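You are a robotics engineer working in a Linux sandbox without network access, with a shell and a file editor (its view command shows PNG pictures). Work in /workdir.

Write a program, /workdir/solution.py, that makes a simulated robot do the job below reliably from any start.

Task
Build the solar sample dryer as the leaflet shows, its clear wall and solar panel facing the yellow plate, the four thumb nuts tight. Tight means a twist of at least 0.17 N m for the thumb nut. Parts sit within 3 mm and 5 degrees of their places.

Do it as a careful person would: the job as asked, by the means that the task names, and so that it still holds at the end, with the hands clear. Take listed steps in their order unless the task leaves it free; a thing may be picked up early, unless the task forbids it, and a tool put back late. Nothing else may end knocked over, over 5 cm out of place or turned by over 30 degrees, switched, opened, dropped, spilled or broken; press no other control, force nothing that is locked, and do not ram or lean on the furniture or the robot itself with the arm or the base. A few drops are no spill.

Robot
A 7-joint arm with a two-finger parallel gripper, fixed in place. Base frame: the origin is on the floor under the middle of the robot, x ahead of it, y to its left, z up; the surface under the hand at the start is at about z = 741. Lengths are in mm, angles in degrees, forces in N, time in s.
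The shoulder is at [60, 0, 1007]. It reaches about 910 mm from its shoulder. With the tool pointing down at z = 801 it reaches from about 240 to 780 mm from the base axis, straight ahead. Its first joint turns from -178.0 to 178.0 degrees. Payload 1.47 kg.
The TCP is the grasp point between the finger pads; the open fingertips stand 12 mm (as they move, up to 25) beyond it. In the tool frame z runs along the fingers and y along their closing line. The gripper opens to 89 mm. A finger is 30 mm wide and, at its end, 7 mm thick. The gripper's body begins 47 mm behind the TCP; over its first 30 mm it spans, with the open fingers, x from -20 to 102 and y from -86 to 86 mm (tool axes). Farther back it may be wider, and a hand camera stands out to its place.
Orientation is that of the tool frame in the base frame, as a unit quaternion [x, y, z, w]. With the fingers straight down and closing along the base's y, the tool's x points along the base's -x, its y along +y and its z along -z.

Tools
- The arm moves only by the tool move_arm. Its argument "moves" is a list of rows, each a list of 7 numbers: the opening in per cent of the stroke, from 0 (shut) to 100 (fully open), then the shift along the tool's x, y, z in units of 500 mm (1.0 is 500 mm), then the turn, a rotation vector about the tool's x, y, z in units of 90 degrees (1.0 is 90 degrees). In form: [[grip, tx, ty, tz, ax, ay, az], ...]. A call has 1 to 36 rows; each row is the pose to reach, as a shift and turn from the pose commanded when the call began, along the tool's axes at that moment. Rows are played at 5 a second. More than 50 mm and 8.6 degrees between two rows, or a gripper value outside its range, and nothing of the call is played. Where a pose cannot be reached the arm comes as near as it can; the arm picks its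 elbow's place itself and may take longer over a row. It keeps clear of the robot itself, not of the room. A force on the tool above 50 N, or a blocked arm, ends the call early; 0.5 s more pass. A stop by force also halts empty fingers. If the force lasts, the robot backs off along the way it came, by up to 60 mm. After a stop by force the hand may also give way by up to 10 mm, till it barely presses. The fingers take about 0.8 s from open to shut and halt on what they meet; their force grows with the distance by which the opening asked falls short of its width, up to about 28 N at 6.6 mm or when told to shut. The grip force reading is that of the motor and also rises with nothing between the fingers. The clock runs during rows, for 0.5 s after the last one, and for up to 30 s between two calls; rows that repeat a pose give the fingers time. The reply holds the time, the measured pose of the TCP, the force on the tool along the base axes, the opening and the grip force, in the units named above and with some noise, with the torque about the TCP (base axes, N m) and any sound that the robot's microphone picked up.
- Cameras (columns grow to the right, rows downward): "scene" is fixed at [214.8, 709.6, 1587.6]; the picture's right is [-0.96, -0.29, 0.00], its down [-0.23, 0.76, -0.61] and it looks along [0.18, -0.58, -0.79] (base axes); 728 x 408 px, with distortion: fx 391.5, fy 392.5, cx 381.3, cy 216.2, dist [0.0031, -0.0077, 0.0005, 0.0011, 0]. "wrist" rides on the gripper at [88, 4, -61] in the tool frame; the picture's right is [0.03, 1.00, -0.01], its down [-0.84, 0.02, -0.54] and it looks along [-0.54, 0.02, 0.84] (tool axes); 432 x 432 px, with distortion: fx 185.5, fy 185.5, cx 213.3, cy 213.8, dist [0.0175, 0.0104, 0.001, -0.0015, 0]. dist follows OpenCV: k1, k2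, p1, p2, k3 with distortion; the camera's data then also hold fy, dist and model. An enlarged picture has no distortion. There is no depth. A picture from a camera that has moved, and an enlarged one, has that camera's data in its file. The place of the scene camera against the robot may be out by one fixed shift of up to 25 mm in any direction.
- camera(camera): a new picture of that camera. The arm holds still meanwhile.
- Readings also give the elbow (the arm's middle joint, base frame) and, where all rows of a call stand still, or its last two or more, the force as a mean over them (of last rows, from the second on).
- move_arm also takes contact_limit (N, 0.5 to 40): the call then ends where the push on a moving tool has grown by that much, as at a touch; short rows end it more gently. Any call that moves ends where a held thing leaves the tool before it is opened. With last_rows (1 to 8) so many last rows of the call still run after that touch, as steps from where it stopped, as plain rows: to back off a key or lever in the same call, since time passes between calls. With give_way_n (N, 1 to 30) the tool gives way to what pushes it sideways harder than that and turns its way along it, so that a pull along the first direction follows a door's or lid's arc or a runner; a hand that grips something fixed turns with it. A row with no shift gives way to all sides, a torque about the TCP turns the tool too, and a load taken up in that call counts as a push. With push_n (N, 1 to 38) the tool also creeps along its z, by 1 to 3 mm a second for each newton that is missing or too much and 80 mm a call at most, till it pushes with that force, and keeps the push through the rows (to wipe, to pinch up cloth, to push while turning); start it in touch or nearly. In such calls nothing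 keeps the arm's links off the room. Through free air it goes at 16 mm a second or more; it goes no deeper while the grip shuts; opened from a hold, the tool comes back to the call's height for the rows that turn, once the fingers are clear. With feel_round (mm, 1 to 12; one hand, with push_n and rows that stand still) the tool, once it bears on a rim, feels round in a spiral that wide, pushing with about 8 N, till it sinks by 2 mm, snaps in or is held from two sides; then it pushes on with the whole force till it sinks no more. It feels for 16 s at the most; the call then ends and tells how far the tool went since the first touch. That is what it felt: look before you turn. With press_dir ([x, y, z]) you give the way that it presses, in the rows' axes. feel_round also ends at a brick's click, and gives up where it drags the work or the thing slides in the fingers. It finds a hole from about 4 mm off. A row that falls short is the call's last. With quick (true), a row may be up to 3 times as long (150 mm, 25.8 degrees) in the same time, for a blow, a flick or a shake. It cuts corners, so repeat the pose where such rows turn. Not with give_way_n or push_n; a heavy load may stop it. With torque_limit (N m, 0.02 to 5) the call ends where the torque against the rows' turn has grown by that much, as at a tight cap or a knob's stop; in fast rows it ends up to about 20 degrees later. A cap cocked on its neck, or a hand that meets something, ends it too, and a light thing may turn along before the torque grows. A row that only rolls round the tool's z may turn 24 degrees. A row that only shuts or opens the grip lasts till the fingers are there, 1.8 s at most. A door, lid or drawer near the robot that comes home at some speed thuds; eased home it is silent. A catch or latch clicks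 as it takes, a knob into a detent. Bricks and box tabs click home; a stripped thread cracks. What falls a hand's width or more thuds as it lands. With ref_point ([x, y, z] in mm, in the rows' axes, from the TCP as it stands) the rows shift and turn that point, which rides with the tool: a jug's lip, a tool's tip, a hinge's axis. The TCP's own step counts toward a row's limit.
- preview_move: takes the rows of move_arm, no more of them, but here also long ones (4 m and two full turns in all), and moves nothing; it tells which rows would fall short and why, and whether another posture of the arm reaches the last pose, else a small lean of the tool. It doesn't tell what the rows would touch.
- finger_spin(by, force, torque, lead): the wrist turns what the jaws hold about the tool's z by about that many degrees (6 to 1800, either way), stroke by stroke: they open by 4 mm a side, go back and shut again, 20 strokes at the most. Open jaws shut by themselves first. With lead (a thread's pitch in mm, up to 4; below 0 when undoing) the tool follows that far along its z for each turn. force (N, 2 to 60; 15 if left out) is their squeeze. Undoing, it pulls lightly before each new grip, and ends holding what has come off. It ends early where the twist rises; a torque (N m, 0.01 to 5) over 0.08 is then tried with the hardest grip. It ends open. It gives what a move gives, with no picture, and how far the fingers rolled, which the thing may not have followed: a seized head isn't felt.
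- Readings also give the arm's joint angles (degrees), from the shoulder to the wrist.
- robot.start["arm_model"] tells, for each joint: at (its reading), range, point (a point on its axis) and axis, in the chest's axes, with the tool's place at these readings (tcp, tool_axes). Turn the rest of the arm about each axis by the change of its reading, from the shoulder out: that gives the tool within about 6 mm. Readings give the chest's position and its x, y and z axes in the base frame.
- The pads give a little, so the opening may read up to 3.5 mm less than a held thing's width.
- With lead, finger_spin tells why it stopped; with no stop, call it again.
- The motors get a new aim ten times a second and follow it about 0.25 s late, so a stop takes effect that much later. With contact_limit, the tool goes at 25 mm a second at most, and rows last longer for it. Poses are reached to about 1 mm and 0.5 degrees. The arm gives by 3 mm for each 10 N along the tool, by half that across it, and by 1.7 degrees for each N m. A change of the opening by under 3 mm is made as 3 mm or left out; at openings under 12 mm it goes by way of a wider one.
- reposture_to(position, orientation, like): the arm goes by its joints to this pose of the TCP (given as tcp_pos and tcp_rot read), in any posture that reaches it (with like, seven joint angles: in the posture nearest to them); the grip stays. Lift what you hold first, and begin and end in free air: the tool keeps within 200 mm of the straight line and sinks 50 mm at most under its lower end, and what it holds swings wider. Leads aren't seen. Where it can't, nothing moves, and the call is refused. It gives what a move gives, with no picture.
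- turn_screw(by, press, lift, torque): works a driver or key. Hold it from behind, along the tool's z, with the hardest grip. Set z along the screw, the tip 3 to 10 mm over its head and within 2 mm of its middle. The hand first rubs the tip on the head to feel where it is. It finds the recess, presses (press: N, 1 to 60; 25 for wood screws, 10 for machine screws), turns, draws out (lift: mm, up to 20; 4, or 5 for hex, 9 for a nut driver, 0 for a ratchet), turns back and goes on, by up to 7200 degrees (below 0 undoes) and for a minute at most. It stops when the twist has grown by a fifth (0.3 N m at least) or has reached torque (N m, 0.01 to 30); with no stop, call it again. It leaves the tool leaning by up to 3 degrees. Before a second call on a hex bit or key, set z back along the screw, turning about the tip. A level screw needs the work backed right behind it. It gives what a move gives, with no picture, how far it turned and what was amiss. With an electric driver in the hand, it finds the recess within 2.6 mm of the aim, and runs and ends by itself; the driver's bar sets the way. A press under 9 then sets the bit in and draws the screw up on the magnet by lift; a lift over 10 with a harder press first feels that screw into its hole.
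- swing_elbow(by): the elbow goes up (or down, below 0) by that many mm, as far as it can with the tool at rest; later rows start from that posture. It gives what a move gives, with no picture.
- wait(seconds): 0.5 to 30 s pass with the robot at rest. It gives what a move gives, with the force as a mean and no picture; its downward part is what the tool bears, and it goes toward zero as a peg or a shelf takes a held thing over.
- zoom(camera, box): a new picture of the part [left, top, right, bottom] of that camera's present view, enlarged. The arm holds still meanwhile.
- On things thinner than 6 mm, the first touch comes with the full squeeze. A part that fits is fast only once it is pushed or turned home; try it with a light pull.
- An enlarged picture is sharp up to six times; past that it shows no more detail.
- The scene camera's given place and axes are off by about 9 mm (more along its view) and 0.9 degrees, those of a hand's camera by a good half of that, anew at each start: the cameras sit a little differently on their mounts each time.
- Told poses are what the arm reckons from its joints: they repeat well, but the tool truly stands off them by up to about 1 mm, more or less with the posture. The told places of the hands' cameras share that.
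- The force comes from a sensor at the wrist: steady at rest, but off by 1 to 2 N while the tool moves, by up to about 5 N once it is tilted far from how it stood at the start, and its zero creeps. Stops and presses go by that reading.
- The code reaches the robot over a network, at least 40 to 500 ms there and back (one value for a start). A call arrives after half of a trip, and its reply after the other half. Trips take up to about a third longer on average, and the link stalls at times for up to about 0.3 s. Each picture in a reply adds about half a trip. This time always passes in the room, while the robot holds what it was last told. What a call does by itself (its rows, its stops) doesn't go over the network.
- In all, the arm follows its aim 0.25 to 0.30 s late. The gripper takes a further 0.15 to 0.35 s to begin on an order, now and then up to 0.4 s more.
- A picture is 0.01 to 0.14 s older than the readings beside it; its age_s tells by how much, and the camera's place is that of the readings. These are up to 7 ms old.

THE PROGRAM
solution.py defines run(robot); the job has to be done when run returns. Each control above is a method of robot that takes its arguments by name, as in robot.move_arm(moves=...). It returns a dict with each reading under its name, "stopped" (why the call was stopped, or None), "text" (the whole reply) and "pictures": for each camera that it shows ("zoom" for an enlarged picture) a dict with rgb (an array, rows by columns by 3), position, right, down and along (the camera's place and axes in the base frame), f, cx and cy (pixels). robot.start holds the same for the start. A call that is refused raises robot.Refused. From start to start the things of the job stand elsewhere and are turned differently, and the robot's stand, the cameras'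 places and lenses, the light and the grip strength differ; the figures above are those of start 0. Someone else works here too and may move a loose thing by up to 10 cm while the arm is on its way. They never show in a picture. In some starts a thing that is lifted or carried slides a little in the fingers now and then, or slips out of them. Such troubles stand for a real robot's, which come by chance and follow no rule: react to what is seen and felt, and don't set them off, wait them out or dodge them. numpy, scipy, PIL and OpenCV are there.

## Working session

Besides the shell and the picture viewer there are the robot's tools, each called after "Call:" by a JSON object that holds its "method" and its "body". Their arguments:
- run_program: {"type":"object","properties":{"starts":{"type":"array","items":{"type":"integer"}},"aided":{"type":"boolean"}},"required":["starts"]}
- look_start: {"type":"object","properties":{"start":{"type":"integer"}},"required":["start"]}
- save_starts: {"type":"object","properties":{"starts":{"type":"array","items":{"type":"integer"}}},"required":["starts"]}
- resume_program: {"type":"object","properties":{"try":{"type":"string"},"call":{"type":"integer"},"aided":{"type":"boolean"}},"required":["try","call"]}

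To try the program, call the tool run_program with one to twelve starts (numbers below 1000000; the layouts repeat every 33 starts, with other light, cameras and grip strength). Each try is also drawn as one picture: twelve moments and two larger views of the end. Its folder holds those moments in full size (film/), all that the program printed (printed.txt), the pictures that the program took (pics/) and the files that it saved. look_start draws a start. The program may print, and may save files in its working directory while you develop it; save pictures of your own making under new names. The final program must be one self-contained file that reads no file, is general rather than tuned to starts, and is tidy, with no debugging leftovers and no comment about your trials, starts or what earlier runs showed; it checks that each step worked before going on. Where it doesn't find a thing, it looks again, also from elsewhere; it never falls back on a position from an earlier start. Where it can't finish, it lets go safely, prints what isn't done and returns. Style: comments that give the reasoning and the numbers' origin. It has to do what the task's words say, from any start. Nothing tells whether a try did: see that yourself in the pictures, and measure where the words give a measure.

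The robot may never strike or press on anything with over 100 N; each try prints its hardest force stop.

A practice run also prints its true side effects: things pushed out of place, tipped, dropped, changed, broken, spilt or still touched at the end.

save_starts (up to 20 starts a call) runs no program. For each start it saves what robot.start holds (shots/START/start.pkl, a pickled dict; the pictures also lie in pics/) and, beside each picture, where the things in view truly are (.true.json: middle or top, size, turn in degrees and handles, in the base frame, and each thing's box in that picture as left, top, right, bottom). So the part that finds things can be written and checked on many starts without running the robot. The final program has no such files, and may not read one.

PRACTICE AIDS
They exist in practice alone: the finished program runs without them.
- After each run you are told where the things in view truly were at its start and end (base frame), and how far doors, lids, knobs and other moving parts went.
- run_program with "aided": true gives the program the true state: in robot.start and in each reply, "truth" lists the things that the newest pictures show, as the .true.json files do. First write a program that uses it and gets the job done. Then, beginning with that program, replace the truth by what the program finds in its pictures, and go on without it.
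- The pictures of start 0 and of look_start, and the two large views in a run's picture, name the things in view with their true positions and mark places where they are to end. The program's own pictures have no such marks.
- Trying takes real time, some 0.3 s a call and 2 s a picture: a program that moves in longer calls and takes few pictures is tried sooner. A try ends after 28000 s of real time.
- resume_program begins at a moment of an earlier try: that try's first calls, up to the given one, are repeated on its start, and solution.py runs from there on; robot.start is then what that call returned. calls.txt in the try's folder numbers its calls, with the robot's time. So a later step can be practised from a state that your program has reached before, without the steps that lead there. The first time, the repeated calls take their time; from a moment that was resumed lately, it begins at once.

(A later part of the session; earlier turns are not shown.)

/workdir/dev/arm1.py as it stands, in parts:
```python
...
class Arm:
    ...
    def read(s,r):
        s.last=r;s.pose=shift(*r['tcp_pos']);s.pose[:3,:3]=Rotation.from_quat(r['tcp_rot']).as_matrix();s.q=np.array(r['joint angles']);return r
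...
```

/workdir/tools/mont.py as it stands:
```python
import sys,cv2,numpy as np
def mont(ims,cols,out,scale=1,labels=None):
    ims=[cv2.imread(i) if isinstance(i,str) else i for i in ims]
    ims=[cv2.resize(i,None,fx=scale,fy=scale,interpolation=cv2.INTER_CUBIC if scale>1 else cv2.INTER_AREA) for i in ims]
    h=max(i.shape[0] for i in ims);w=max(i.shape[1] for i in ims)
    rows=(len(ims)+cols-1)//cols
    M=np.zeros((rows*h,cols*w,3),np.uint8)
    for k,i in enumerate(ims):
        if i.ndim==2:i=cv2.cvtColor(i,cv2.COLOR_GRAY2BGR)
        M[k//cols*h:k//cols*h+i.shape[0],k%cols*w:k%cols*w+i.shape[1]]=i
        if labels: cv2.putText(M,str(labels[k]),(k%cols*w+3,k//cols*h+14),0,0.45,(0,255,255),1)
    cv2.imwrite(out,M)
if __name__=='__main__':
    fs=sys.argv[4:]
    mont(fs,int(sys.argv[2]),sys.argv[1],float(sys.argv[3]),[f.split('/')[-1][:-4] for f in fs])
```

Call:
{"method": "run_program", "body": {"starts": [297,298,299,300,301,302,303,304,305,306,307,308]}}

```text
start 297: the program ran to its end; ended at 1960 s after 678 calls; force stops 0; side effects: none; picture: runs/050_start297/film.png
truly, at the start (base frame, mm): dryer base middle [445.0, -73.0, 804.0], turned -90.0 degrees; grooved post middle [285.0, -177.0, 787.0], turned 171.0 degrees; grooved post middle [432.0, -547.0, 787.0], turned 27.0 degrees; grooved post middle [508.0, -238.0, 787.0], turned 141.0 degrees; grooved post middle [293.0, -123.0, 787.0], turned -175.0 degrees; louvred wall middle [505.0, 177.0, 788.0], turned -95.0 degrees; louvred wall middle [540.0, 174.0, 788.0], turned -95.0 degrees; clear wall middle [574.0, 170.0, 788.0], turned -95.0 degrees; black wall middle [609.0, 167.0, 788.0], turned -95.0 degrees; drying screen middle [366.0, 176.0, 760.0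], turned -103.0 degrees; drying screen middle [455.0, 450.0, 760.0], turned -126.0 degrees; dryer roof middle [340.0, -344.0, 754.0], turned 179.0 degrees; dryer fan middle [600.0, -72.0, 755.0], turned -162.0 degrees; square mast middle [389.0, -486.0, 783.0], turned -95.0 degrees; solar panel middle [516.0, -453.0, 763.0], turned -174.0 degrees; thumb nut middle [457.0, 137.0, 748.0], turned 68.0 degrees
truly, at the end (base frame, mm): dryer base middle [445.0, -73.0, 804.0], turned -90.0 degrees; grooved post middle [507.0, 9.0, 804.0], turned 180.0 degrees; grooved post middle [383.0, -156.0, 804.0], turned 90.0 degrees; grooved post middle [509.0, -155.0, 804.0], turned 179.0 degrees; grooved post middle [381.0, 8.0, 804.0], turned -89.0 degrees; louvred wall middle [446.0, -155.0, 805.0], turned -180.0 degrees; clear wall middle [383.0, -73.0, 805.0], turned 91.0 degrees; drying screen middle [447.0, -74.0, 781.0], turned -90.0 degrees; dryer roof middle [445.0, -74.0, 862.0], turned -90.0 degrees; dryer fan middle [446.0, -74.0, 869.0], turned -180.0 degrees; square mast middle [503.0, -74.0, 892.0], turned 0.0 degrees; solar panel middle [502.0, -73.0, 932.0], turned -90.0 degrees; thumb nut middle [507.0, 9.0, 862.0], turned 153.0 degrees; thumb nut middle [383.0, -156.0, 862.0], turned 85.0 degrees; thumb nut middle [381.0, 8.0, 862.0], turned 45.0 degrees; thumb nut middle [508.0, -155.0, 862.0], turned 138.0 degrees
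Trying again, as the post slipped out.
Trying again, as the nut is not where it was seen.
The dryer is built and its four nuts are tight.

start 298: the program ran to its end; ended at 1954 s after 716 calls; force stops 0; side effects: none; picture: runs/050_start298/film.png
truly, at the start (base frame, mm): dryer base middle [493.0, 299.0, 802.0], turned -45.0 degrees; grooved post middle [380.0, 151.0, 786.0], turned 140.0 degrees; grooved post middle [463.0, 106.0, 786.0], turned -150.0 degrees; grooved post middle [619.0, 199.0, 786.0], turned 27.0 degrees; grooved post middle [420.0, 77.0, 786.0], turned -44.0 degrees; louvred wall middle [354.0, 460.0, 787.0], turned -47.0 degrees; louvred wall middle [379.0, 483.0, 787.0], turned -47.0 degrees; clear wall middle [403.0, 506.0, 787.0], turned -47.0 degrees; black wall middle [428.0, 530.0, 787.0], turned -47.0 degrees; drying screen middle [247.0, 341.0, 759.0], turned -35.0 degrees; drying screen middle [122.0, 504.0, 759.0], turned -136.0 degrees; dryer roof middle [592.0, 1.0, 754.0], turned 138.0 degrees; dryer fan middle [773.0, 186.0, 755.0], turned 40.0 degrees; square mast middle [772.0, -67.0, 782.0], turned -47.0 degrees; solar panel middle [780.0, 72.0, 763.0], turned -92.0 degrees; thumb nut middle [351.0, 380.0, 748.0], turned -112.0 degrees
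truly, at the end (base frame, mm): dryer base middle [492.0, 298.0, 802.0], turned -45.0 degrees; grooved post middle [392.0, 311.0, 802.0], turned -135.0 degrees; grooved post middle [592.0, 284.0, 802.0], turned -44.0 degrees; grooved post middle [505.0, 198.0, 802.0], turned 45.0 degrees; louvred wall middle [548.0, 240.0, 804.0], turned -135.0 degrees; clear wall middle [449.0, 254.0, 804.0], turned 135.0 degrees; drying screen middle [492.0, 298.0, 816.0], turned 135.0 degrees; dryer roof middle [492.0, 298.0, 859.0], turned -45.0 degrees; dryer fan middle [493.0, 298.0, 866.0], turned 44.0 degrees; square mast middle [532.0, 337.0, 888.0], turned 45.0 degrees; solar panel middle [532.0, 336.0, 928.0], turned -46.0 degrees; thumb nut middle [479.0, 398.0, 859.0], turned 28.0 degrees; thumb nut middle [392.0, 312.0, 859.0], turned -53.0 degrees; thumb nut middle [505.0, 198.0, 859.0], turned 49.0 degrees; thumb nut middle [592.0, 284.0, 859.0], turned 114.0 degrees
Trying again, as the post slipped out.
Trying again, as the post slipped out.
Trying again, as the nut is not where it was seen.
The dryer is built and its four nuts are tight.

start 299: the program ran to its end; ended at 1587 s after 603 calls; force stops 0; side effects: none; picture: runs/050_start299/film.png
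truly, at the start (base frame, mm): dryer base middle [548.0, 258.0, 814.0], turned 173.0 degrees; grooved post middle [483.0, 122.0, 797.0], turned 79.0 degrees; grooved post middle [300.0, -210.0, 797.0], turned 96.0 degrees; grooved post middle [381.0, 188.0, 797.0], turned -109.0 degrees; grooved post middle [390.0, 126.0, 797.0], turned 17.0 degrees; louvred wall middle [491.0, 470.0, 797.0], turned -94.0 degrees; louvred wall middle [527.0, 467.0, 797.0], turned -94.0 degrees; clear wall middle [563.0, 465.0, 797.0], turned -94.0 degrees; black wall middle [599.0, 463.0, 797.0], turned -94.0 degrees; drying screen middle [346.0, 452.0, 768.0], turned -82.0 degrees; drying screen middle [413.0, 718.0, 768.0], turned 135.0 degrees; dryer roof middle [360.0, -44.0, 762.0], turned 15.0 degrees; dryer fan middle [718.0, -111.0, 763.0], turned 104.0 degrees; square mast middle [390.0, -195.0, 793.0], turned -94.0 degrees; solar panel middle [472.0, -244.0, 772.0], turned -174.0 degrees; thumb nut middle [266.0, 418.0, 756.0], turned -6.0 degrees
truly, at the end (base frame, mm): dryer base middle [548.0, 258.0, 814.0], turned 172.0 degrees; grooved post middle [472.0, 334.0, 814.0], turned -98.0 degrees; grooved post middle [455.0, 205.0, 814.0], turned 173.0 degrees; grooved post middle [641.0, 311.0, 814.0], turned -8.0 degrees; louvred wall middle [463.0, 269.0, 815.0], turned -98.0 degrees; clear wall middle [556.0, 323.0, 815.0], turned 172.0 degrees; drying screen middle [548.0, 259.0, 790.0], turned -8.0 degrees; drying screen middle [548.0, 258.0, 828.0], turned 172.0 degrees; dryer roof middle [548.0, 258.0, 874.0], turned 172.0 degrees; dryer fan middle [548.0, 258.0, 881.0], turned 82.0 degrees; square mast middle [540.0, 199.0, 904.0], turned -98.0 degrees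; solar panel middle [540.0, 200.0, 947.0], turned 172.0 degrees; thumb nut middle [472.0, 334.0, 874.0], turned -118.0 degrees; thumb nut middle [641.0, 311.0, 874.0], turned 18.0 degrees; thumb nut middle [623.0, 182.0, 874.0], turned -177.0 degrees; thumb nut middle [455.0, 205.0, 874.0], turned -180.0 degrees
The dryer is built and its four nuts are tight.

start 300: the program ran to its end; ended at 1935 s after 625 calls; force stops 0; side effects: none; picture: runs/050_start300/film.png
truly, at the start (base frame, mm): dryer base middle [421.0, 416.0, 806.0], turned -38.0 degrees; grooved post middle [749.0, 273.0, 791.0], turned 157.0 degrees; grooved post middle [367.0, 181.0, 791.0], turned 90.0 degrees; grooved post middle [601.0, 394.0, 791.0], turned -67.0 degrees; grooved post middle [537.0, 471.0, 791.0], turned -75.0 degrees; louvred wall middle [283.0, 581.0, 791.0], turned -46.0 degrees; louvred wall middle [307.0, 604.0, 791.0], turned -46.0 degrees; clear wall middle [356.0, 650.0, 791.0], turned -46.0 degrees; black wall middle [332.0, 627.0, 791.0], turned -46.0 degrees; drying screen middle [235.0, 365.0, 764.0], turned -45.0 degrees; drying screen middle [92.0, 574.0, 764.0], turned 109.0 degrees; dryer roof middle [569.0, 155.0, 758.0], turned -47.0 degrees; dryer fan middle [637.0, 24.0, 759.0], turned 40.0 degrees; square mast middle [704.0, 56.0, 787.0], turned -46.0 degrees; solar panel middle [827.0, 64.0, 767.0], turned -135.0 degrees; thumb nut middle [441.0, 224.0, 753.0], turned 140.0 degrees
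truly, at the end (base frame, mm): dryer base middle [421.0, 415.0, 806.0], turned -38.0 degrees; grooved post middle [447.0, 319.0, 806.0], turned -129.0 degrees; grooved post middle [322.0, 415.0, 806.0], turned 143.0 degrees; grooved post middle [521.0, 415.0, 806.0], turned -38.0 degrees; louvred wall middle [484.0, 367.0, 808.0], turned -128.0 degrees; clear wall middle [384.0, 368.0, 808.0], turned 142.0 degrees; drying screen middle [421.0, 415.0, 820.0], turned -37.0 degrees; dryer roof middle [422.0, 415.0, 863.0], turned -38.0 degrees; dryer fan middle [423.0, 415.0, 869.0], turned 52.0 degrees; square mast middle [457.0, 460.0, 891.0], turned -38.0 degrees; solar panel middle [456.0, 459.0, 931.0], turned -37.0 degrees; thumb nut middle [321.0, 415.0, 863.0], turned -22.0 degrees; thumb nut middle [395.0, 512.0, 863.0], turned 81.0 degrees; thumb nut middle [447.0, 319.0, 863.0], turned -145.0 degrees; thumb nut middle [521.0, 415.0, 863.0], turned 108.0 degrees
Trying again, as the nut is not where it was seen.
The dryer is built and its four nuts are tight.

start 301: the program ran to its end; ended at 1752 s after 639 calls; force stops 0; side effects: none; picture: runs/050_start301/film.png
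truly, at the start (base frame, mm): dryer base middle [390.0, 460.0, 809.0], turned 33.0 degrees; grooved post middle [738.0, 195.0, 793.0], turned -38.0 degrees; grooved post middle [735.0, -10.0, 793.0], turned -17.0 degrees; grooved post middle [231.0, 251.0, 793.0], turned 62.0 degrees; grooved post middle [578.0, 9.0, 793.0], turned 136.0 degrees; louvred wall middle [212.0, 540.0, 794.0], turned -44.0 degrees; louvred wall middle [235.0, 564.0, 794.0], turned -44.0 degrees; clear wall middle [259.0, 588.0, 794.0], turned -44.0 degrees; black wall middle [282.0, 612.0, 794.0], turned -44.0 degrees; drying screen middle [147.0, 424.0, 767.0], turned -52.0 degrees; drying screen middle [-81.0, 611.0, 767.0], turned 107.0 degrees; dryer roof middle [473.0, 126.0, 761.0], turned -36.0 degrees; dryer fan middle [555.0, 314.0, 762.0], turned 151.0 degrees; square mast middle [661.0, 56.0, 790.0], turned -26.0 degrees; solar panel middle [700.0, 287.0, 770.0], turned 35.0 degrees; thumb nut middle [210.0, 474.0, 756.0], turned 114.0 degrees
truly, at the end (base frame, mm): dryer base middle [389.0, 460.0, 809.0], turned 33.0 degrees; grooved post middle [290.0, 469.0, 809.0], turned -57.0 degrees; grooved post middle [490.0, 453.0, 809.0], turned 33.0 degrees; grooved post middle [356.0, 367.0, 809.0], turned -148.0 degrees; louvred wall middle [324.0, 418.0, 811.0], turned -57.0 degrees; clear wall middle [422.0, 409.0, 811.0], turned -147.0 degrees; drying screen middle [390.0, 461.0, 787.0], turned 33.0 degrees; drying screen middle [390.0, 461.0, 823.0], turned 33.0 degrees; dryer roof middle [390.0, 461.0, 866.0], turned 33.0 degrees; dryer fan middle [390.0, 461.0, 872.0], turned 123.0 degrees; square mast middle [360.0, 508.0, 894.0], turned 33.0 degrees; solar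 panel middle [361.0, 507.0, 933.0], turned 33.0 degrees; thumb nut middle [423.0, 554.0, 866.0], turned 78.0 degrees; thumb nut middle [290.0, 468.0, 866.0], turned -59.0 degrees; thumb nut middle [356.0, 366.0, 866.0], turned -60.0 degrees; thumb nut middle [489.0, 453.0, 866.0], turned -24.0 degrees
Trying again, as the post slipped out.
The dryer is built and its four nuts are tight.

start 302: the program ran to its end; ended at 1945 s after 635 calls; force stops 0; side effects: none; picture: runs/050_start302/film.png
truly, at the start (base frame, mm): dryer base middle [376.0, 337.0, 805.0], turned -40.0 degrees; grooved post middle [423.0, 484.0, 790.0], turned -157.0 degrees; grooved post middle [293.0, 226.0, 790.0], turned 93.0 degrees; grooved post middle [222.0, 438.0, 790.0], turned -21.0 degrees; grooved post middle [680.0, 118.0, 790.0], turned 33.0 degrees; louvred wall middle [209.0, 521.0, 790.0], turned -40.0 degrees; louvred wall middle [231.0, 547.0, 790.0], turned -40.0 degrees; clear wall middle [252.0, 572.0, 790.0], turned -40.0 degrees; black wall middle [274.0, 597.0, 790.0], turned -40.0 degrees; drying screen middle [157.0, 351.0, 763.0], turned -50.0 degrees; drying screen middle [-12.0, 505.0, 763.0], turned 171.0 degrees; dryer roof middle [566.0, 200.0, 758.0], turned -33.0 degrees; dryer fan middle [311.0, 175.0, 759.0], turned 88.0 degrees; square mast middle [682.0, 44.0, 786.0], turned -40.0 degrees; solar panel middle [742.0, 259.0, 767.0], turned 153.0 degrees; thumb nut middle [213.0, 244.0, 752.0], turned -45.0 degrees
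truly, at the end (base frame, mm): dryer base middle [375.0, 337.0, 805.0], turned -40.0 degrees; grooved post middle [474.0, 332.0, 805.0], turned -130.0 degrees; grooved post middle [276.0, 342.0, 805.0], turned 51.0 degrees; grooved post middle [396.0, 240.0, 805.0], turned 50.0 degrees; louvred wall middle [435.0, 286.0, 807.0], turned -130.0 degrees; clear wall middle [336.0, 292.0, 807.0], turned 140.0 degrees; drying screen middle [375.0, 338.0, 819.0], turned -40.0 degrees; dryer roof middle [375.0, 337.0, 861.0], turned -40.0 degrees; dryer fan middle [375.0, 337.0, 868.0], turned 140.0 degrees; square mast middle [411.0, 380.0, 889.0], turned 50.0 degrees; solar panel middle [411.0, 379.0, 928.0], turned -40.0 degrees; thumb nut middle [276.0, 341.0, 861.0], turned 172.0 degrees; thumb nut middle [397.0, 240.0, 861.0], turned 168.0 degrees; thumb nut middle [354.0, 434.0, 861.0], turned -117.0 degrees; thumb nut middle [474.0, 333.0, 861.0], turned 77.0 degrees
Trying again, as the nut is not where it was seen.
The dryer is built and its four nuts are tight.

start 303: the program ran to its end; ended at 1832 s after 623 calls; force stops 0; side effects: none; picture: runs/050_start303/film.png
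truly, at the start (base frame, mm): dryer base middle [486.0, 31.0, 807.0], turned -96.0 degrees; grooved post middle [317.0, 136.0, 790.0], turned 104.0 degrees; grooved post middle [375.0, -393.0, 790.0], turned -12.0 degrees; grooved post middle [612.0, 173.0, 790.0], turned -114.0 degrees; grooved post middle [624.0, 7.0, 790.0], turned 40.0 degrees; louvred wall middle [472.0, 310.0, 791.0], turned -87.0 degrees; louvred wall middle [508.0, 312.0, 791.0], turned -87.0 degrees; clear wall middle [543.0, 314.0, 791.0], turned -87.0 degrees; black wall middle [578.0, 315.0, 791.0], turned -87.0 degrees; drying screen middle [319.0, 318.0, 762.0], turned 14.0 degrees; drying screen middle [397.0, 550.0, 762.0], turned -8.0 degrees; dryer roof middle [426.0, -183.0, 756.0], turned -95.0 degrees; dryer fan middle [712.0, -379.0, 757.0], turned -89.0 degrees; square mast middle [446.0, -361.0, 786.0], turned -87.0 degrees; solar panel middle [607.0, -254.0, 766.0], turned -163.0 degrees; thumb nut middle [428.0, 268.0, 751.0], turned 112.0 degrees
truly, at the end (base frame, mm): dryer base middle [485.0, 31.0, 807.0], turned -96.0 degrees; grooved post middle [431.0, 120.0, 807.0], turned 85.0 degrees; grooved post middle [414.0, -46.0, 807.0], turned -6.0 degrees; grooved post middle [558.0, 106.0, 807.0], turned 175.0 degrees; louvred wall middle [495.0, 113.0, 808.0], turned 174.0 degrees; clear wall middle [423.0, 37.0, 808.0], turned -96.0 degrees; drying screen middle [486.0, 31.0, 784.0], turned -96.0 degrees; dryer roof middle [486.0, 31.0, 866.0], turned -96.0 degrees; dryer fan middle [487.0, 31.0, 873.0], turned -96.0 degrees; square mast middle [544.0, 25.0, 896.0], turned -96.0 degrees; solar panel middle [543.0, 25.0, 937.0], turned -96.0 degrees; thumb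 nut middle [557.0, 107.0, 866.0], turned -155.0 degrees; thumb nut middle [431.0, 120.0, 866.0], turned -37.0 degrees; thumb nut middle [540.0, -59.0, 866.0], turned 3.0 degrees; thumb nut middle [414.0, -45.0, 866.0], turned 91.0 degrees; leaflet middle [789.0, 139.0, 873.0], turned -90.0 degrees
The dryer is built and its four nuts are tight.

start 304: the program ran to its end; ended at 1848 s after 726 calls; force stops 0; side effects: none; picture: runs/050_start304/film.png
truly, at the start (base frame, mm): dryer base middle [551.0, 398.0, 806.0], turned -116.0 degrees; grooved post middle [428.0, 185.0, 790.0], turned 53.0 degrees; grooved post middle [693.0, -10.0, 790.0], turned -128.0 degrees; grooved post middle [709.0, 285.0, 790.0], turned 57.0 degrees; grooved post middle [871.0, 11.0, 790.0], turned 32.0 degrees; louvred wall middle [316.0, 569.0, 790.0], turned -44.0 degrees; louvred wall middle [340.0, 594.0, 790.0], turned -44.0 degrees; clear wall middle [363.0, 618.0, 790.0], turned -44.0 degrees; black wall middle [387.0, 642.0, 790.0], turned -44.0 degrees; drying screen middle [213.0, 494.0, 763.0], turned 106.0 degrees; drying screen middle [186.0, 717.0, 763.0], turned 80.0 degrees; dryer roof middle [594.0, 126.0, 757.0], turned -59.0 degrees; dryer fan middle [734.0, 183.0, 758.0], turned 151.0 degrees; square mast middle [755.0, 60.0, 786.0], turned -44.0 degrees; solar panel middle [880.0, 199.0, 766.0], turned -116.0 degrees; thumb nut middle [396.0, 425.0, 752.0], turned -113.0 degrees
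truly, at the end (base frame, mm): dryer base middle [551.0, 397.0, 806.0], turned -116.0 degrees; grooved post middle [642.0, 441.0, 806.0], turned 64.0 degrees; grooved post middle [570.0, 298.0, 806.0], turned 63.0 degrees; grooved post middle [460.0, 353.0, 806.0], turned -25.0 degrees; louvred wall middle [514.0, 326.0, 807.0], turned 153.0 degrees; black wall middle [606.0, 370.0, 807.0], turned -117.0 degrees; dryer roof middle [551.0, 398.0, 863.0], turned -117.0 degrees; dryer fan middle [550.0, 398.0, 870.0], turned -117.0 degrees; square mast middle [601.0, 372.0, 892.0], turned -27.0 degrees; solar panel middle [600.0, 373.0, 932.0], turned -117.0 degrees; thumb nut middle [642.0, 442.0, 863.0], turned -131.0 degrees; thumb nut middle [570.0, 298.0, 863.0], turned 46.0 degrees; thumb nut middle [460.0, 353.0, 863.0], turned 88.0 degrees; thumb nut middle [532.0, 497.0, 863.0], turned 24.0 degrees
The dryer is built and its four nuts are tight.

start 305: the program ran to its end; ended at 1811 s after 643 calls; force stops 0; side effects: none; picture: runs/050_start305/film.png
truly, at the start (base frame, mm): dryer base middle [505.0, 309.0, 808.0], turned -42.0 degrees; grooved post middle [648.0, 341.0, 791.0], turned -28.0 degrees; grooved post middle [432.0, 145.0, 791.0], turned -11.0 degrees; grooved post middle [632.0, 174.0, 791.0], turned -81.0 degrees; grooved post middle [749.0, 24.0, 791.0], turned 170.0 degrees; louvred wall middle [384.0, 520.0, 792.0], turned -57.0 degrees; louvred wall middle [414.0, 540.0, 792.0], turned -57.0 degrees; clear wall middle [444.0, 559.0, 792.0], turned -57.0 degrees; black wall middle [475.0, 578.0, 792.0], turned -57.0 degrees; drying screen middle [295.0, 412.0, 763.0], turned -67.0 degrees; drying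 screen middle [285.0, 689.0, 763.0], turned -105.0 degrees; dryer roof middle [563.0, 15.0, 757.0], turned -48.0 degrees; dryer fan middle [713.0, 155.0, 758.0], turned -158.0 degrees; square mast middle [699.0, -74.0, 787.0], turned -57.0 degrees; solar panel middle [831.0, -43.0, 763.0], turned -64.0 degrees; thumb nut middle [316.0, 217.0, 751.0], turned -178.0 degrees
truly, at the end (base frame, mm): dryer base middle [505.0, 309.0, 808.0], turned -42.0 degrees; grooved post middle [485.0, 413.0, 808.0], turned 47.0 degrees; grooved post middle [399.0, 317.0, 808.0], turned -42.0 degrees; louvred wall middle [441.0, 364.0, 810.0], turned -132.0 degrees; drying screen middle [504.0, 309.0, 823.0], turned 138.0 degrees; dryer roof middle [505.0, 308.0, 868.0], turned -42.0 degrees; dryer fan middle [505.0, 309.0, 875.0], turned -132.0 degrees; square mast middle [545.0, 352.0, 899.0], turned -42.0 degrees; solar panel middle [544.0, 352.0, 941.0], turned -42.0 degrees; thumb nut middle [399.0, 317.0, 868.0], turned -165.0 degrees; thumb nut middle [611.0, 300.0, 868.0], turned 92.0 degrees; thumb nut middle [485.0, 413.0, 868.0], turned -97.0 degrees; thumb nut middle [525.0, 204.0, 868.0], turned -123.0 degrees
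The dryer is built and its four nuts are tight.

start 306: the program ran to its end; ended at 1762 s after 617 calls; force stops 0; side effects: none; picture: runs/050_start306/film.png
truly, at the start (base frame, mm): dryer base middle [457.0, 349.0, 795.0], turned -55.0 degrees; grooved post middle [532.0, 467.0, 779.0], turned 140.0 degrees; grooved post middle [582.0, 400.0, 779.0], turned -52.0 degrees; grooved post middle [492.0, 20.0, 779.0], turned 22.0 degrees; grooved post middle [720.0, 255.0, 779.0], turned 8.0 degrees; louvred wall middle [311.0, 533.0, 780.0], turned -46.0 degrees; louvred wall middle [336.0, 557.0, 780.0], turned -46.0 degrees; clear wall middle [386.0, 605.0, 780.0], turned -46.0 degrees; black wall middle [361.0, 581.0, 780.0], turned -46.0 degrees; drying screen middle [260.0, 408.0, 752.0], turned 48.0 degrees; drying screen middle [123.0, 505.0, 752.0], turned -134.0 degrees; dryer roof middle [583.0, 94.0, 746.0], turned -37.0 degrees; dryer fan middle [810.0, -18.0, 747.0], turned 67.0 degrees; square mast middle [748.0, 27.0, 775.0], turned -55.0 degrees; solar panel middle [822.0, 175.0, 755.0], turned 151.0 degrees; thumb nut middle [361.0, 183.0, 740.0], turned -97.0 degrees
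truly, at the end (base frame, mm): dryer base middle [457.0, 350.0, 795.0], turned -55.0 degrees; grooved post middle [554.0, 318.0, 795.0], turned -55.0 degrees; grooved post middle [452.0, 248.0, 795.0], turned 35.0 degrees; grooved post middle [360.0, 382.0, 795.0], turned 35.0 degrees; louvred wall middle [503.0, 283.0, 797.0], turned -145.0 degrees; clear wall middle [406.0, 315.0, 797.0], turned -55.0 degrees; drying screen middle [457.0, 351.0, 809.0], turned -55.0 degrees; dryer roof middle [457.0, 350.0, 853.0], turned -55.0 degrees; dryer fan middle [458.0, 350.0, 860.0], turned 125.0 degrees; square mast middle [505.0, 383.0, 882.0], turned -55.0 degrees; solar panel middle [504.0, 382.0, 923.0], turned -55.0 degrees; thumb nut middle [360.0, 381.0, 853.0], turned -27.0 degrees; thumb nut middle [554.0, 318.0, 853.0], turned 31.0 degrees; thumb nut middle [462.0, 452.0, 853.0], turned 87.0 degrees; thumb nut middle [452.0, 247.0, 853.0], turned 125.0 degrees
The dryer is built and its four nuts are tight.

start 307: the program ran to its end; ended at 1874 s after 647 calls; force stops 0; side effects: none; picture: runs/050_start307/film.png
truly, at the start (base frame, mm): dryer base middle [528.0, -204.0, 791.0], turned 173.0 degrees; grooved post middle [354.0, -190.0, 775.0], turned -61.0 degrees; grooved post middle [575.0, -344.0, 775.0], turned 84.0 degrees; grooved post middle [678.0, -376.0, 775.0], turned -86.0 degrees; grooved post middle [308.0, -297.0, 775.0], turned 99.0 degrees; louvred wall middle [510.0, 92.0, 776.0], turned -90.0 degrees; louvred wall middle [543.0, 92.0, 776.0], turned -90.0 degrees; clear wall middle [610.0, 92.0, 776.0], turned -90.0 degrees; black wall middle [576.0, 92.0, 776.0], turned -90.0 degrees; drying screen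 middle [331.0, 69.0, 749.0], turned 98.0 degrees; drying screen middle [383.0, 324.0, 749.0], turned 23.0 degrees; dryer roof middle [406.0, -404.0, 743.0], turned 68.0 degrees; dryer fan middle [573.0, -496.0, 744.0], turned 117.0 degrees; square mast middle [453.0, -578.0, 772.0], turned -90.0 degrees; solar panel middle [390.0, -640.0, 752.0], turned 9.0 degrees; thumb nut middle [320.0, -153.0, 738.0], turned 90.0 degrees
truly, at the end (base frame, mm): dryer base middle [527.0, -204.0, 791.0], turned 172.0 degrees; grooved post middle [441.0, -253.0, 791.0], turned -8.0 degrees; grooved post middle [614.0, -154.0, 791.0], turned -97.0 degrees; grooved post middle [457.0, -134.0, 791.0], turned 172.0 degrees; clear wall middle [535.0, -144.0, 793.0], turned 172.0 degrees; drying screen middle [528.0, -205.0, 769.0], turned -7.0 degrees; drying screen middle [528.0, -204.0, 805.0], turned -8.0 degrees; dryer roof middle [528.0, -204.0, 847.0], turned 172.0 degrees; dryer fan middle [528.0, -204.0, 854.0], turned 172.0 degrees; square mast middle [520.0, -260.0, 876.0], turned -8.0 degrees; solar panel middle [520.0, -259.0, 915.0], turned 172.0 degrees; thumb nut middle [441.0, -253.0, 847.0], turned -100.0 degrees; thumb nut middle [597.0, -274.0, 847.0], turned 80.0 degrees; thumb nut middle [457.0, -133.0, 847.0], turned -171.0 degrees; thumb nut middle [613.0, -154.0, 847.0], turned -160.0 degrees
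The dryer is built and its four nuts are tight.

start 308: the program ran to its end; ended at 1704 s after 607 calls; force stops 0; side effects: none; picture: runs/050_start308/film.png
truly, at the start (base frame, mm): dryer base middle [398.0, 334.0, 798.0], turned -41.0 degrees; grooved post middle [640.0, 383.0, 781.0], turned -150.0 degrees; grooved post middle [501.0, 439.0, 781.0], turned 30.0 degrees; grooved post middle [689.0, 212.0, 781.0], turned -103.0 degrees; grooved post middle [495.0, 206.0, 781.0], turned -64.0 degrees; louvred wall middle [218.0, 523.0, 782.0], turned -38.0 degrees; louvred wall middle [241.0, 552.0, 782.0], turned -38.0 degrees; clear wall middle [263.0, 580.0, 782.0], turned -38.0 degrees; black wall middle [285.0, 608.0, 782.0], turned -38.0 degrees; drying screen middle [117.0, 454.0, 753.0], turned -71.0 degrees; drying screen middle [-3.0, 613.0, 753.0], turned -121.0 degrees; dryer roof middle [563.0, 111.0, 747.0], turned -137.0 degrees; dryer fan middle [571.0, 296.0, 748.0], turned 5.0 degrees; square mast middle [710.0, 65.0, 777.0], turned -38.0 degrees; solar panel middle [857.0, 124.0, 756.0], turned 54.0 degrees; thumb nut middle [320.0, 213.0, 741.0], turned -128.0 degrees
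truly, at the end (base frame, mm): dryer base middle [398.0, 334.0, 798.0], turned -41.0 degrees; grooved post middle [292.0, 342.0, 798.0], turned -131.0 degrees; grooved post middle [504.0, 327.0, 798.0], turned 49.0 degrees; grooved post middle [419.0, 230.0, 798.0], turned -42.0 degrees; louvred wall middle [461.0, 278.0, 800.0], turned -131.0 degrees; clear wall middle [355.0, 286.0, 800.0], turned 139.0 degrees; drying screen middle [398.0, 335.0, 775.0], turned -41.0 degrees; drying screen middle [398.0, 334.0, 812.0], turned 139.0 degrees; dryer roof middle [398.0, 334.0, 858.0], turned -41.0 degrees; dryer fan middle [398.0, 335.0, 865.0], turned 49.0 degrees; square mast middle [438.0, 379.0, 889.0], turned 48.0 degrees; solar panel middle [437.0, 379.0, 931.0], turned -41.0 degrees; thumb nut middle [505.0, 327.0, 858.0], turned -5.0 degrees; thumb nut middle [378.0, 439.0, 858.0], turned 74.0 degrees; thumb nut middle [292.0, 341.0, 858.0], turned -114.0 degrees; thumb nut middle [419.0, 229.0, 858.0], turned -81.0 degrees
The dryer is built and its four nuts are tight.
```

```bash
cd /workdir && cmp solution.py bak/final_v4.py && echo same; cat dev/ends.py; python dev/ends.py 050; ls runs/050_start297; ls dev tools
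```

```text
same
"""ends.py RUN: montage of each try's last scene close-up."""
import sys,glob,json,cv2,numpy as np
sys.path.insert(0,'tools')
from mont import mont
ims,labs=[],[]
for d in sorted(glob.glob(f'runs/{sys.argv[1]}_start*')):
    for j in sorted(glob.glob(d+'/pics/*_zoom.json'),key=lambda p:int(p.split('/')[-1].split('_')[0]))[::-1]:
        c=json.load(open(j))
        if c['position'][2]>1330:
            im=cv2.imread(j[:-5]+'.png');s=330/max(im.shape[:2]);im=cv2.resize(im,None,fx=s,fy=s,interpolation=cv2.INTER_AREA)
            ims.append((255*(im/255)**.75).astype(np.uint8));labs.append(d[9:]);break
mont(ims,4,f'v/ends{sys.argv[1]}.png',1,labs)
calls.txt
film
film.png
pics
printed.txt
solution.py
dev:
arm1.py
collect.py
collect2.py
debug.py
drops.py
ends.py
final_err.py
job1.py
last_round.py
lib0.py
m2.py
m3.py
m4.py
m5.py
measure.py
off.py
probe_finger.py
probe_hand.py
stats.py
t_draw.py
t_find.py
t_flat.py
t_plan.py
t_rec.py
t_rec2.py
t_steps.py
t_survey.py
under.py
x_221.py
x_222.py
x_229.py
x_cred.py
x_deck.py
x_deck2.py
x_drift.py
x_flat.py
x_hand.py
x_host.py
x_iter.py
x_met.py
x_nut.py
x_nut2.py
x_nut3.py
x_p73.py
x_panel.py
x_plan.py
x_plan2.py
x_scene.py
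x_screen.py
x_see.py
x_slant.py
x_twin.py
x_wall.py
zl.py

tools:
build.py
calls.py
ed.py
lg.sh
mont.py
sm.sh
sum.sh
tab.py
```

View /workdir/v/ends050.png

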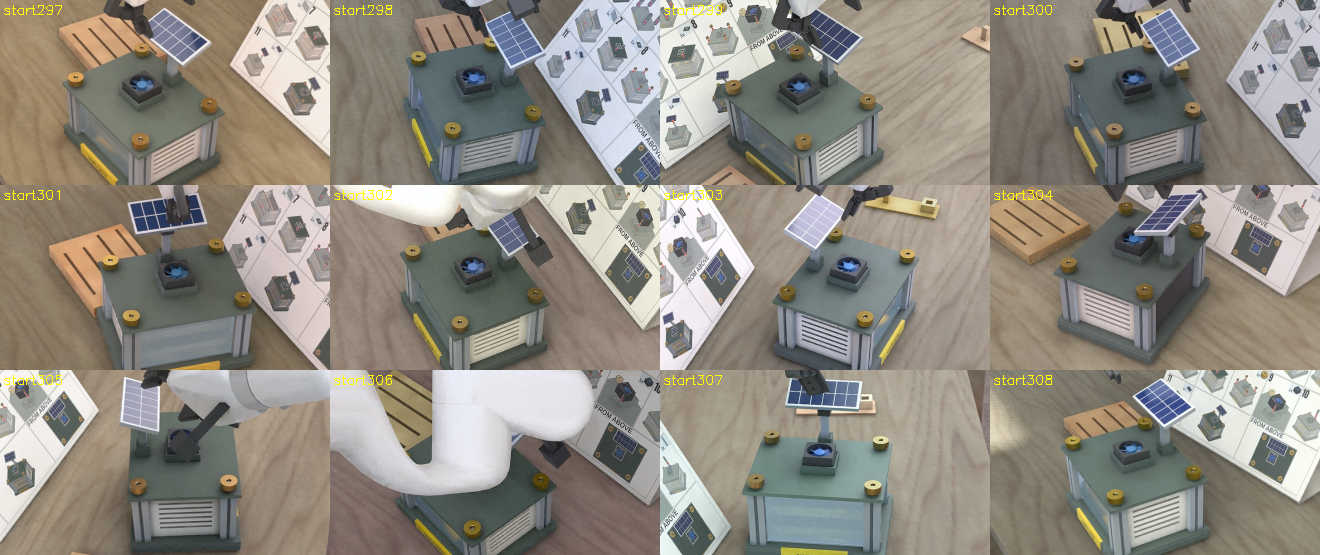

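```bash
cd /workdir && cat > /tmp/err50.py <<'E'
import numpy as np
# true end states of run 050: base; posts; nuts; louvred; clear(c)/black(b); centred parts; mast; panel
D={297:((445,-73,804,-90),[(507,9,804,180),(383,-156,804,90),(509,-155,804,179),(381,8,804,-89)],[(507,9,862),(383,-156,862),(381,8,862),(508,-155,862)],[(446,-155,180)],[(383,-73,91,-1)],[(447,-74,-90),(445,-74,-90),(446,-74,180)],(503,-74,0),(502,-73,-90),862),
298:((492,298,802,-45),[(392,311,802,-135),(592,284,802,-44),(505,198,802,45)],[(479,398,859),(392,312,859),(505,198,859),(592,284,859)],[(548,240,-135)],[(449,254,135,-1)],[(492,298,135),(492,298,-45),(493,298,44)],(532,337,45),(532,336,-46),859),
299:((548,258,814,172),[(472,334,814,-98),(455,205,814,173),(641,311,814,-8)],[(472,334,874),(641,311,874),(623,182,874),(455,205,874)],[(463,269,-98)],[(556,323,172,-1)],[(548,259,-8),(548,258,172),(548,258,82)],(540,199,-98),(540,200,172),874),
300:((421,415,806,-38),[(447,319,806,-129),(322,415,806,143),(521,415,806,-38)],[(321,415,863),(395,512,863),(447,319,863),(521,415,863)],[(484,367,-128)],[(384,368,142,-1)],[(421,415,-37),(422,415,-38),(423,415,52)],(457,460,-38),(456,459,-37),863),
301:((389,460,809,33),[(290,469,809,-57),(490,453,809,33),(356,367,809,-148)],[(423,554,866),(290,468,866),(356,366,866),(489,453,866)],[(324,418,-57)],[(422,409,-147,-1)],[(390,461,33),(390,461,123)],(360,508,33),(361,507,33),866),
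302:((375,337,805,-40),[(474,332,805,-130),(276,342,805,51),(396,240,805,50)],[(276,341,861),(397,240,861),(354,434,861),(474,333,861)],[(435,286,-130)],[(336,292,140,-1)],[(375,338,-40),(375,337,140)],(411,380,50),(411,379,-40),861),
303:((485,31,807,-96),[(431,120,807,85),(414,-46,807,-6),(558,106,807,175)],[(557,107,866),(431,120,866),(540,-59,866),(414,-45,866)],[(495,113,174)],[(423,37,-96,-1)],[(486,31,-96),(487,31,-96)],(544,25,-96),(543,25,-96),866),
304:((551,397,806,-116),[(642,441,806,64),(570,298,806,63),(460,353,806,-25)],[(642,442,863),(570,298,863),(460,353,863),(532,497,863)],[(514,326,153)],[(606,370,-117,1)],[(551,398,-117),(550,398,-117)],(601,372,-27),(600,373,-117),863),
305:((505,309,808,-42),[(485,413,808,47),(399,317,808,-42)],[(399,317,868),(611,300,868),(485,413,868),(525,204,868)],[(441,364,-132)],[],[(504,309,138),(505,308,-42),(505,309,-132)],(545,352,-42),(544,352,-42),868),
306:((457,350,795,-55),[(554,318,795,-55),(452,248,795,35),(360,382,795,35)],[(360,381,853),(554,318,853),(462,452,853),(452,247,853)],[(503,283,-145)],[(406,315,-55,-1)],[(457,351,-55),(457,350,-55),(458,350,125)],(505,383,-55),(504,382,-55),853),
307:((527,-204,791,172),[(441,-253,791,-8),(614,-154,791,-97),(457,-134,791,172)],[(441,-253,847),(597,-274,847),(457,-133,847),(613,-154,847)],[],[(535,-144,172,-1)],[(528,-205,-7),(528,-204,172)],(520,-260,-8),(520,-259,172),847),
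308:((398,334,798,-41),[(292,342,798,-131),(504,327,798,49),(419,230,798,-42)],[(505,327,858),(378,439,858),(292,341,858),(419,229,858)],[(461,278,-131)],[(355,286,139,-1)],[(398,335,-41),(398,334,139),(398,335,49)],(438,379,48),(437,379,-41),858)}
for k,(b,posts,nuts,lou,lng,mid,mast,panel,roofz) in D.items():
    a=np.radians(b[3]);R=np.array([[np.cos(a),np.sin(a)],[-np.sin(a),np.cos(a)]]);L=lambda p:R@(np.array(p[:2],float)-b[:2])
    s=np.mean([np.linalg.norm(L(p)) for p in nuts])/np.hypot(85,65)
    e=[np.linalg.norm(np.abs(L(p))-s*np.array([85,65])) for p in posts+nuts]+[np.linalg.norm(np.abs(L(p))-[85*s,0]) for p in lou]+[np.linalg.norm(L(p)-[0,65*s*p[3]]) for p in lng]+[np.linalg.norm(L(p)) for p in mid]
    w=lambda t,m:abs((t-b[3]+m/2)%m-m/2)
    ang=[w(p[3],90) for p in posts]+[w(p[2],90) for p in lou+lng+mid+[mast]]+[w(panel[2],360)]
    print(k,'scale %.3f worst xy %.1f mast %.1f panel %.1f worst turn %.0f nut z-roof z'%(s,max(e),np.linalg.norm(L(mast)-[0,60*s]),np.linalg.norm(L(panel)-[0,59*s]),max(ang)),{n[2]-roofz for n in nuts},'post z',{p[2]-b[2] for p in posts})
E
python /tmp/err50.py; grep -n "MAST_Y" solution.py | head -2
```

```text
297 scale 0.965 worst xy 2.2 mast 1.0 panel 0.1 worst turn 1 nut z-roof z {0} post z {0}
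298 scale 0.943 worst xy 1.5 mast 1.0 panel 1.5 worst turn 1 nut z-roof z {0} post z {0}
299 scale 1.001 worst xy 1.2 mast 0.6 panel 0.5 worst turn 1 nut z-roof z {0} post z {0}
300 scale 0.934 worst xy 2.0 mast 1.7 panel 1.2 worst turn 1 nut z-roof z {0} post z {0}
301 scale 0.933 worst xy 1.9 mast 1.8 panel 2.1 worst turn 1 nut z-roof z {0} post z {0}
302 scale 0.927 worst xy 1.2 mast 0.5 panel 0.8 worst turn 1 nut z-roof z {0} post z {0}
303 scale 0.977 worst xy 2.0 mast 0.7 panel 0.7 worst turn 1 nut z-roof z {0} post z {0}
304 scale 0.947 worst xy 2.2 mast 1.1 panel 1.3 worst turn 1 nut z-roof z {0} post z {0}
305 scale 0.994 worst xy 2.0 mast 1.3 panel 0.6 worst turn 1 nut z-roof z {0} post z {0}
306 scale 0.956 worst xy 1.2 mast 1.0 panel 0.9 worst turn 0 nut z-roof z {0} post z {0}
307 scale 0.928 worst xy 1.4 mast 1.1 panel 1.0 worst turn 1 nut z-roof z {0} post z {0}
308 scale 0.999 worst xy 1.5 mast 0.7 panel 0.6 worst turn 1 nut z-roof z {0} post z {0}
300:MAST_Y, MAST_LENGTH = 60, 75  # the mast's socket lies behind the roof's middle
335:            + square_tube(20.9, 13, (6, 26), shift(y=MAST_Y)),
```

```bash
cd /workdir && sed -n 1,45p solution.py; python - <<'E'
import ast,re,collections,builtins
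src=open('solution.py').read();t=ast.parse(src)
words=collections.Counter(re.findall(r'[A-Za-z_]\w*',src))
defs={n.name for n in ast.walk(t) if isinstance(n,(ast.FunctionDef,ast.ClassDef))}|{n.id for n in ast.walk(t) if isinstance(n,ast.Name) and isinstance(n.ctx,ast.Store)}|{(a.asname or a.name).split('.')[0] for n in ast.walk(t) if isinstance(n,(ast.Import,ast.ImportFrom)) for a in n.names}|{n.arg for n in ast.walk(t) if isinstance(n,ast.arg)}
print('used once:',sorted(d for d in defs if words[d]==1))
print('undefined:',sorted({n.id for n in ast.walk(t) if isinstance(n,ast.Name) and isinstance(n.ctx,ast.Load)}-defs-set(dir(builtins))))
E
grep -niE "trial|earlier run|start [0-9]|layout|debug|todo|practice" solution.py
```

```text
"""Builds the solar sample dryer in the order of its leaflet.

Every thing on the bench has a model of boxes and cylinders, and is found by laying that model's
edges on those of the pictures. Both cameras are first calibrated on the dryer's base. Each part
is then measured before it is gripped, again in the fingers and once more in its seat, and is
lowered by touch. After a slip or any other surprise the program takes stock and plans afresh.
"""
import copy
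import itertools
import re
from collections import namedtuple
from contextlib import suppress
from functools import cached_property

import cv2
import numpy as np
from numpy.linalg import inv
from scipy.optimize import least_squares
from scipy.spatial.transform import Rotation

UP = np.array([0.0, 0.0, 1.0])


# ---------------------------------------------------------------------------------------------
# Poses: 4 x 4 matrices, lengths in mm, angles in degrees
# ---------------------------------------------------------------------------------------------

def shift(x=0.0, y=0.0, z=0.0):
    pose = np.eye(4)
    pose[:3, 3] = x, y, z
    return pose


def turn(x=0.0, y=0.0, z=0.0):
    """The pose that turns by this rotation vector."""
    pose = np.eye(4)
    pose[:3, :3] = cv2.Rodrigues(np.radians([float(x), float(y), float(z)]))[0]
    return pose


def apply(pose, points):
    return np.asarray(points, float) @ pose[:3, :3].T + pose[:3, 3]


def to_twist(pose):
used once: []
undefined: ['reason', 'trouble']
```

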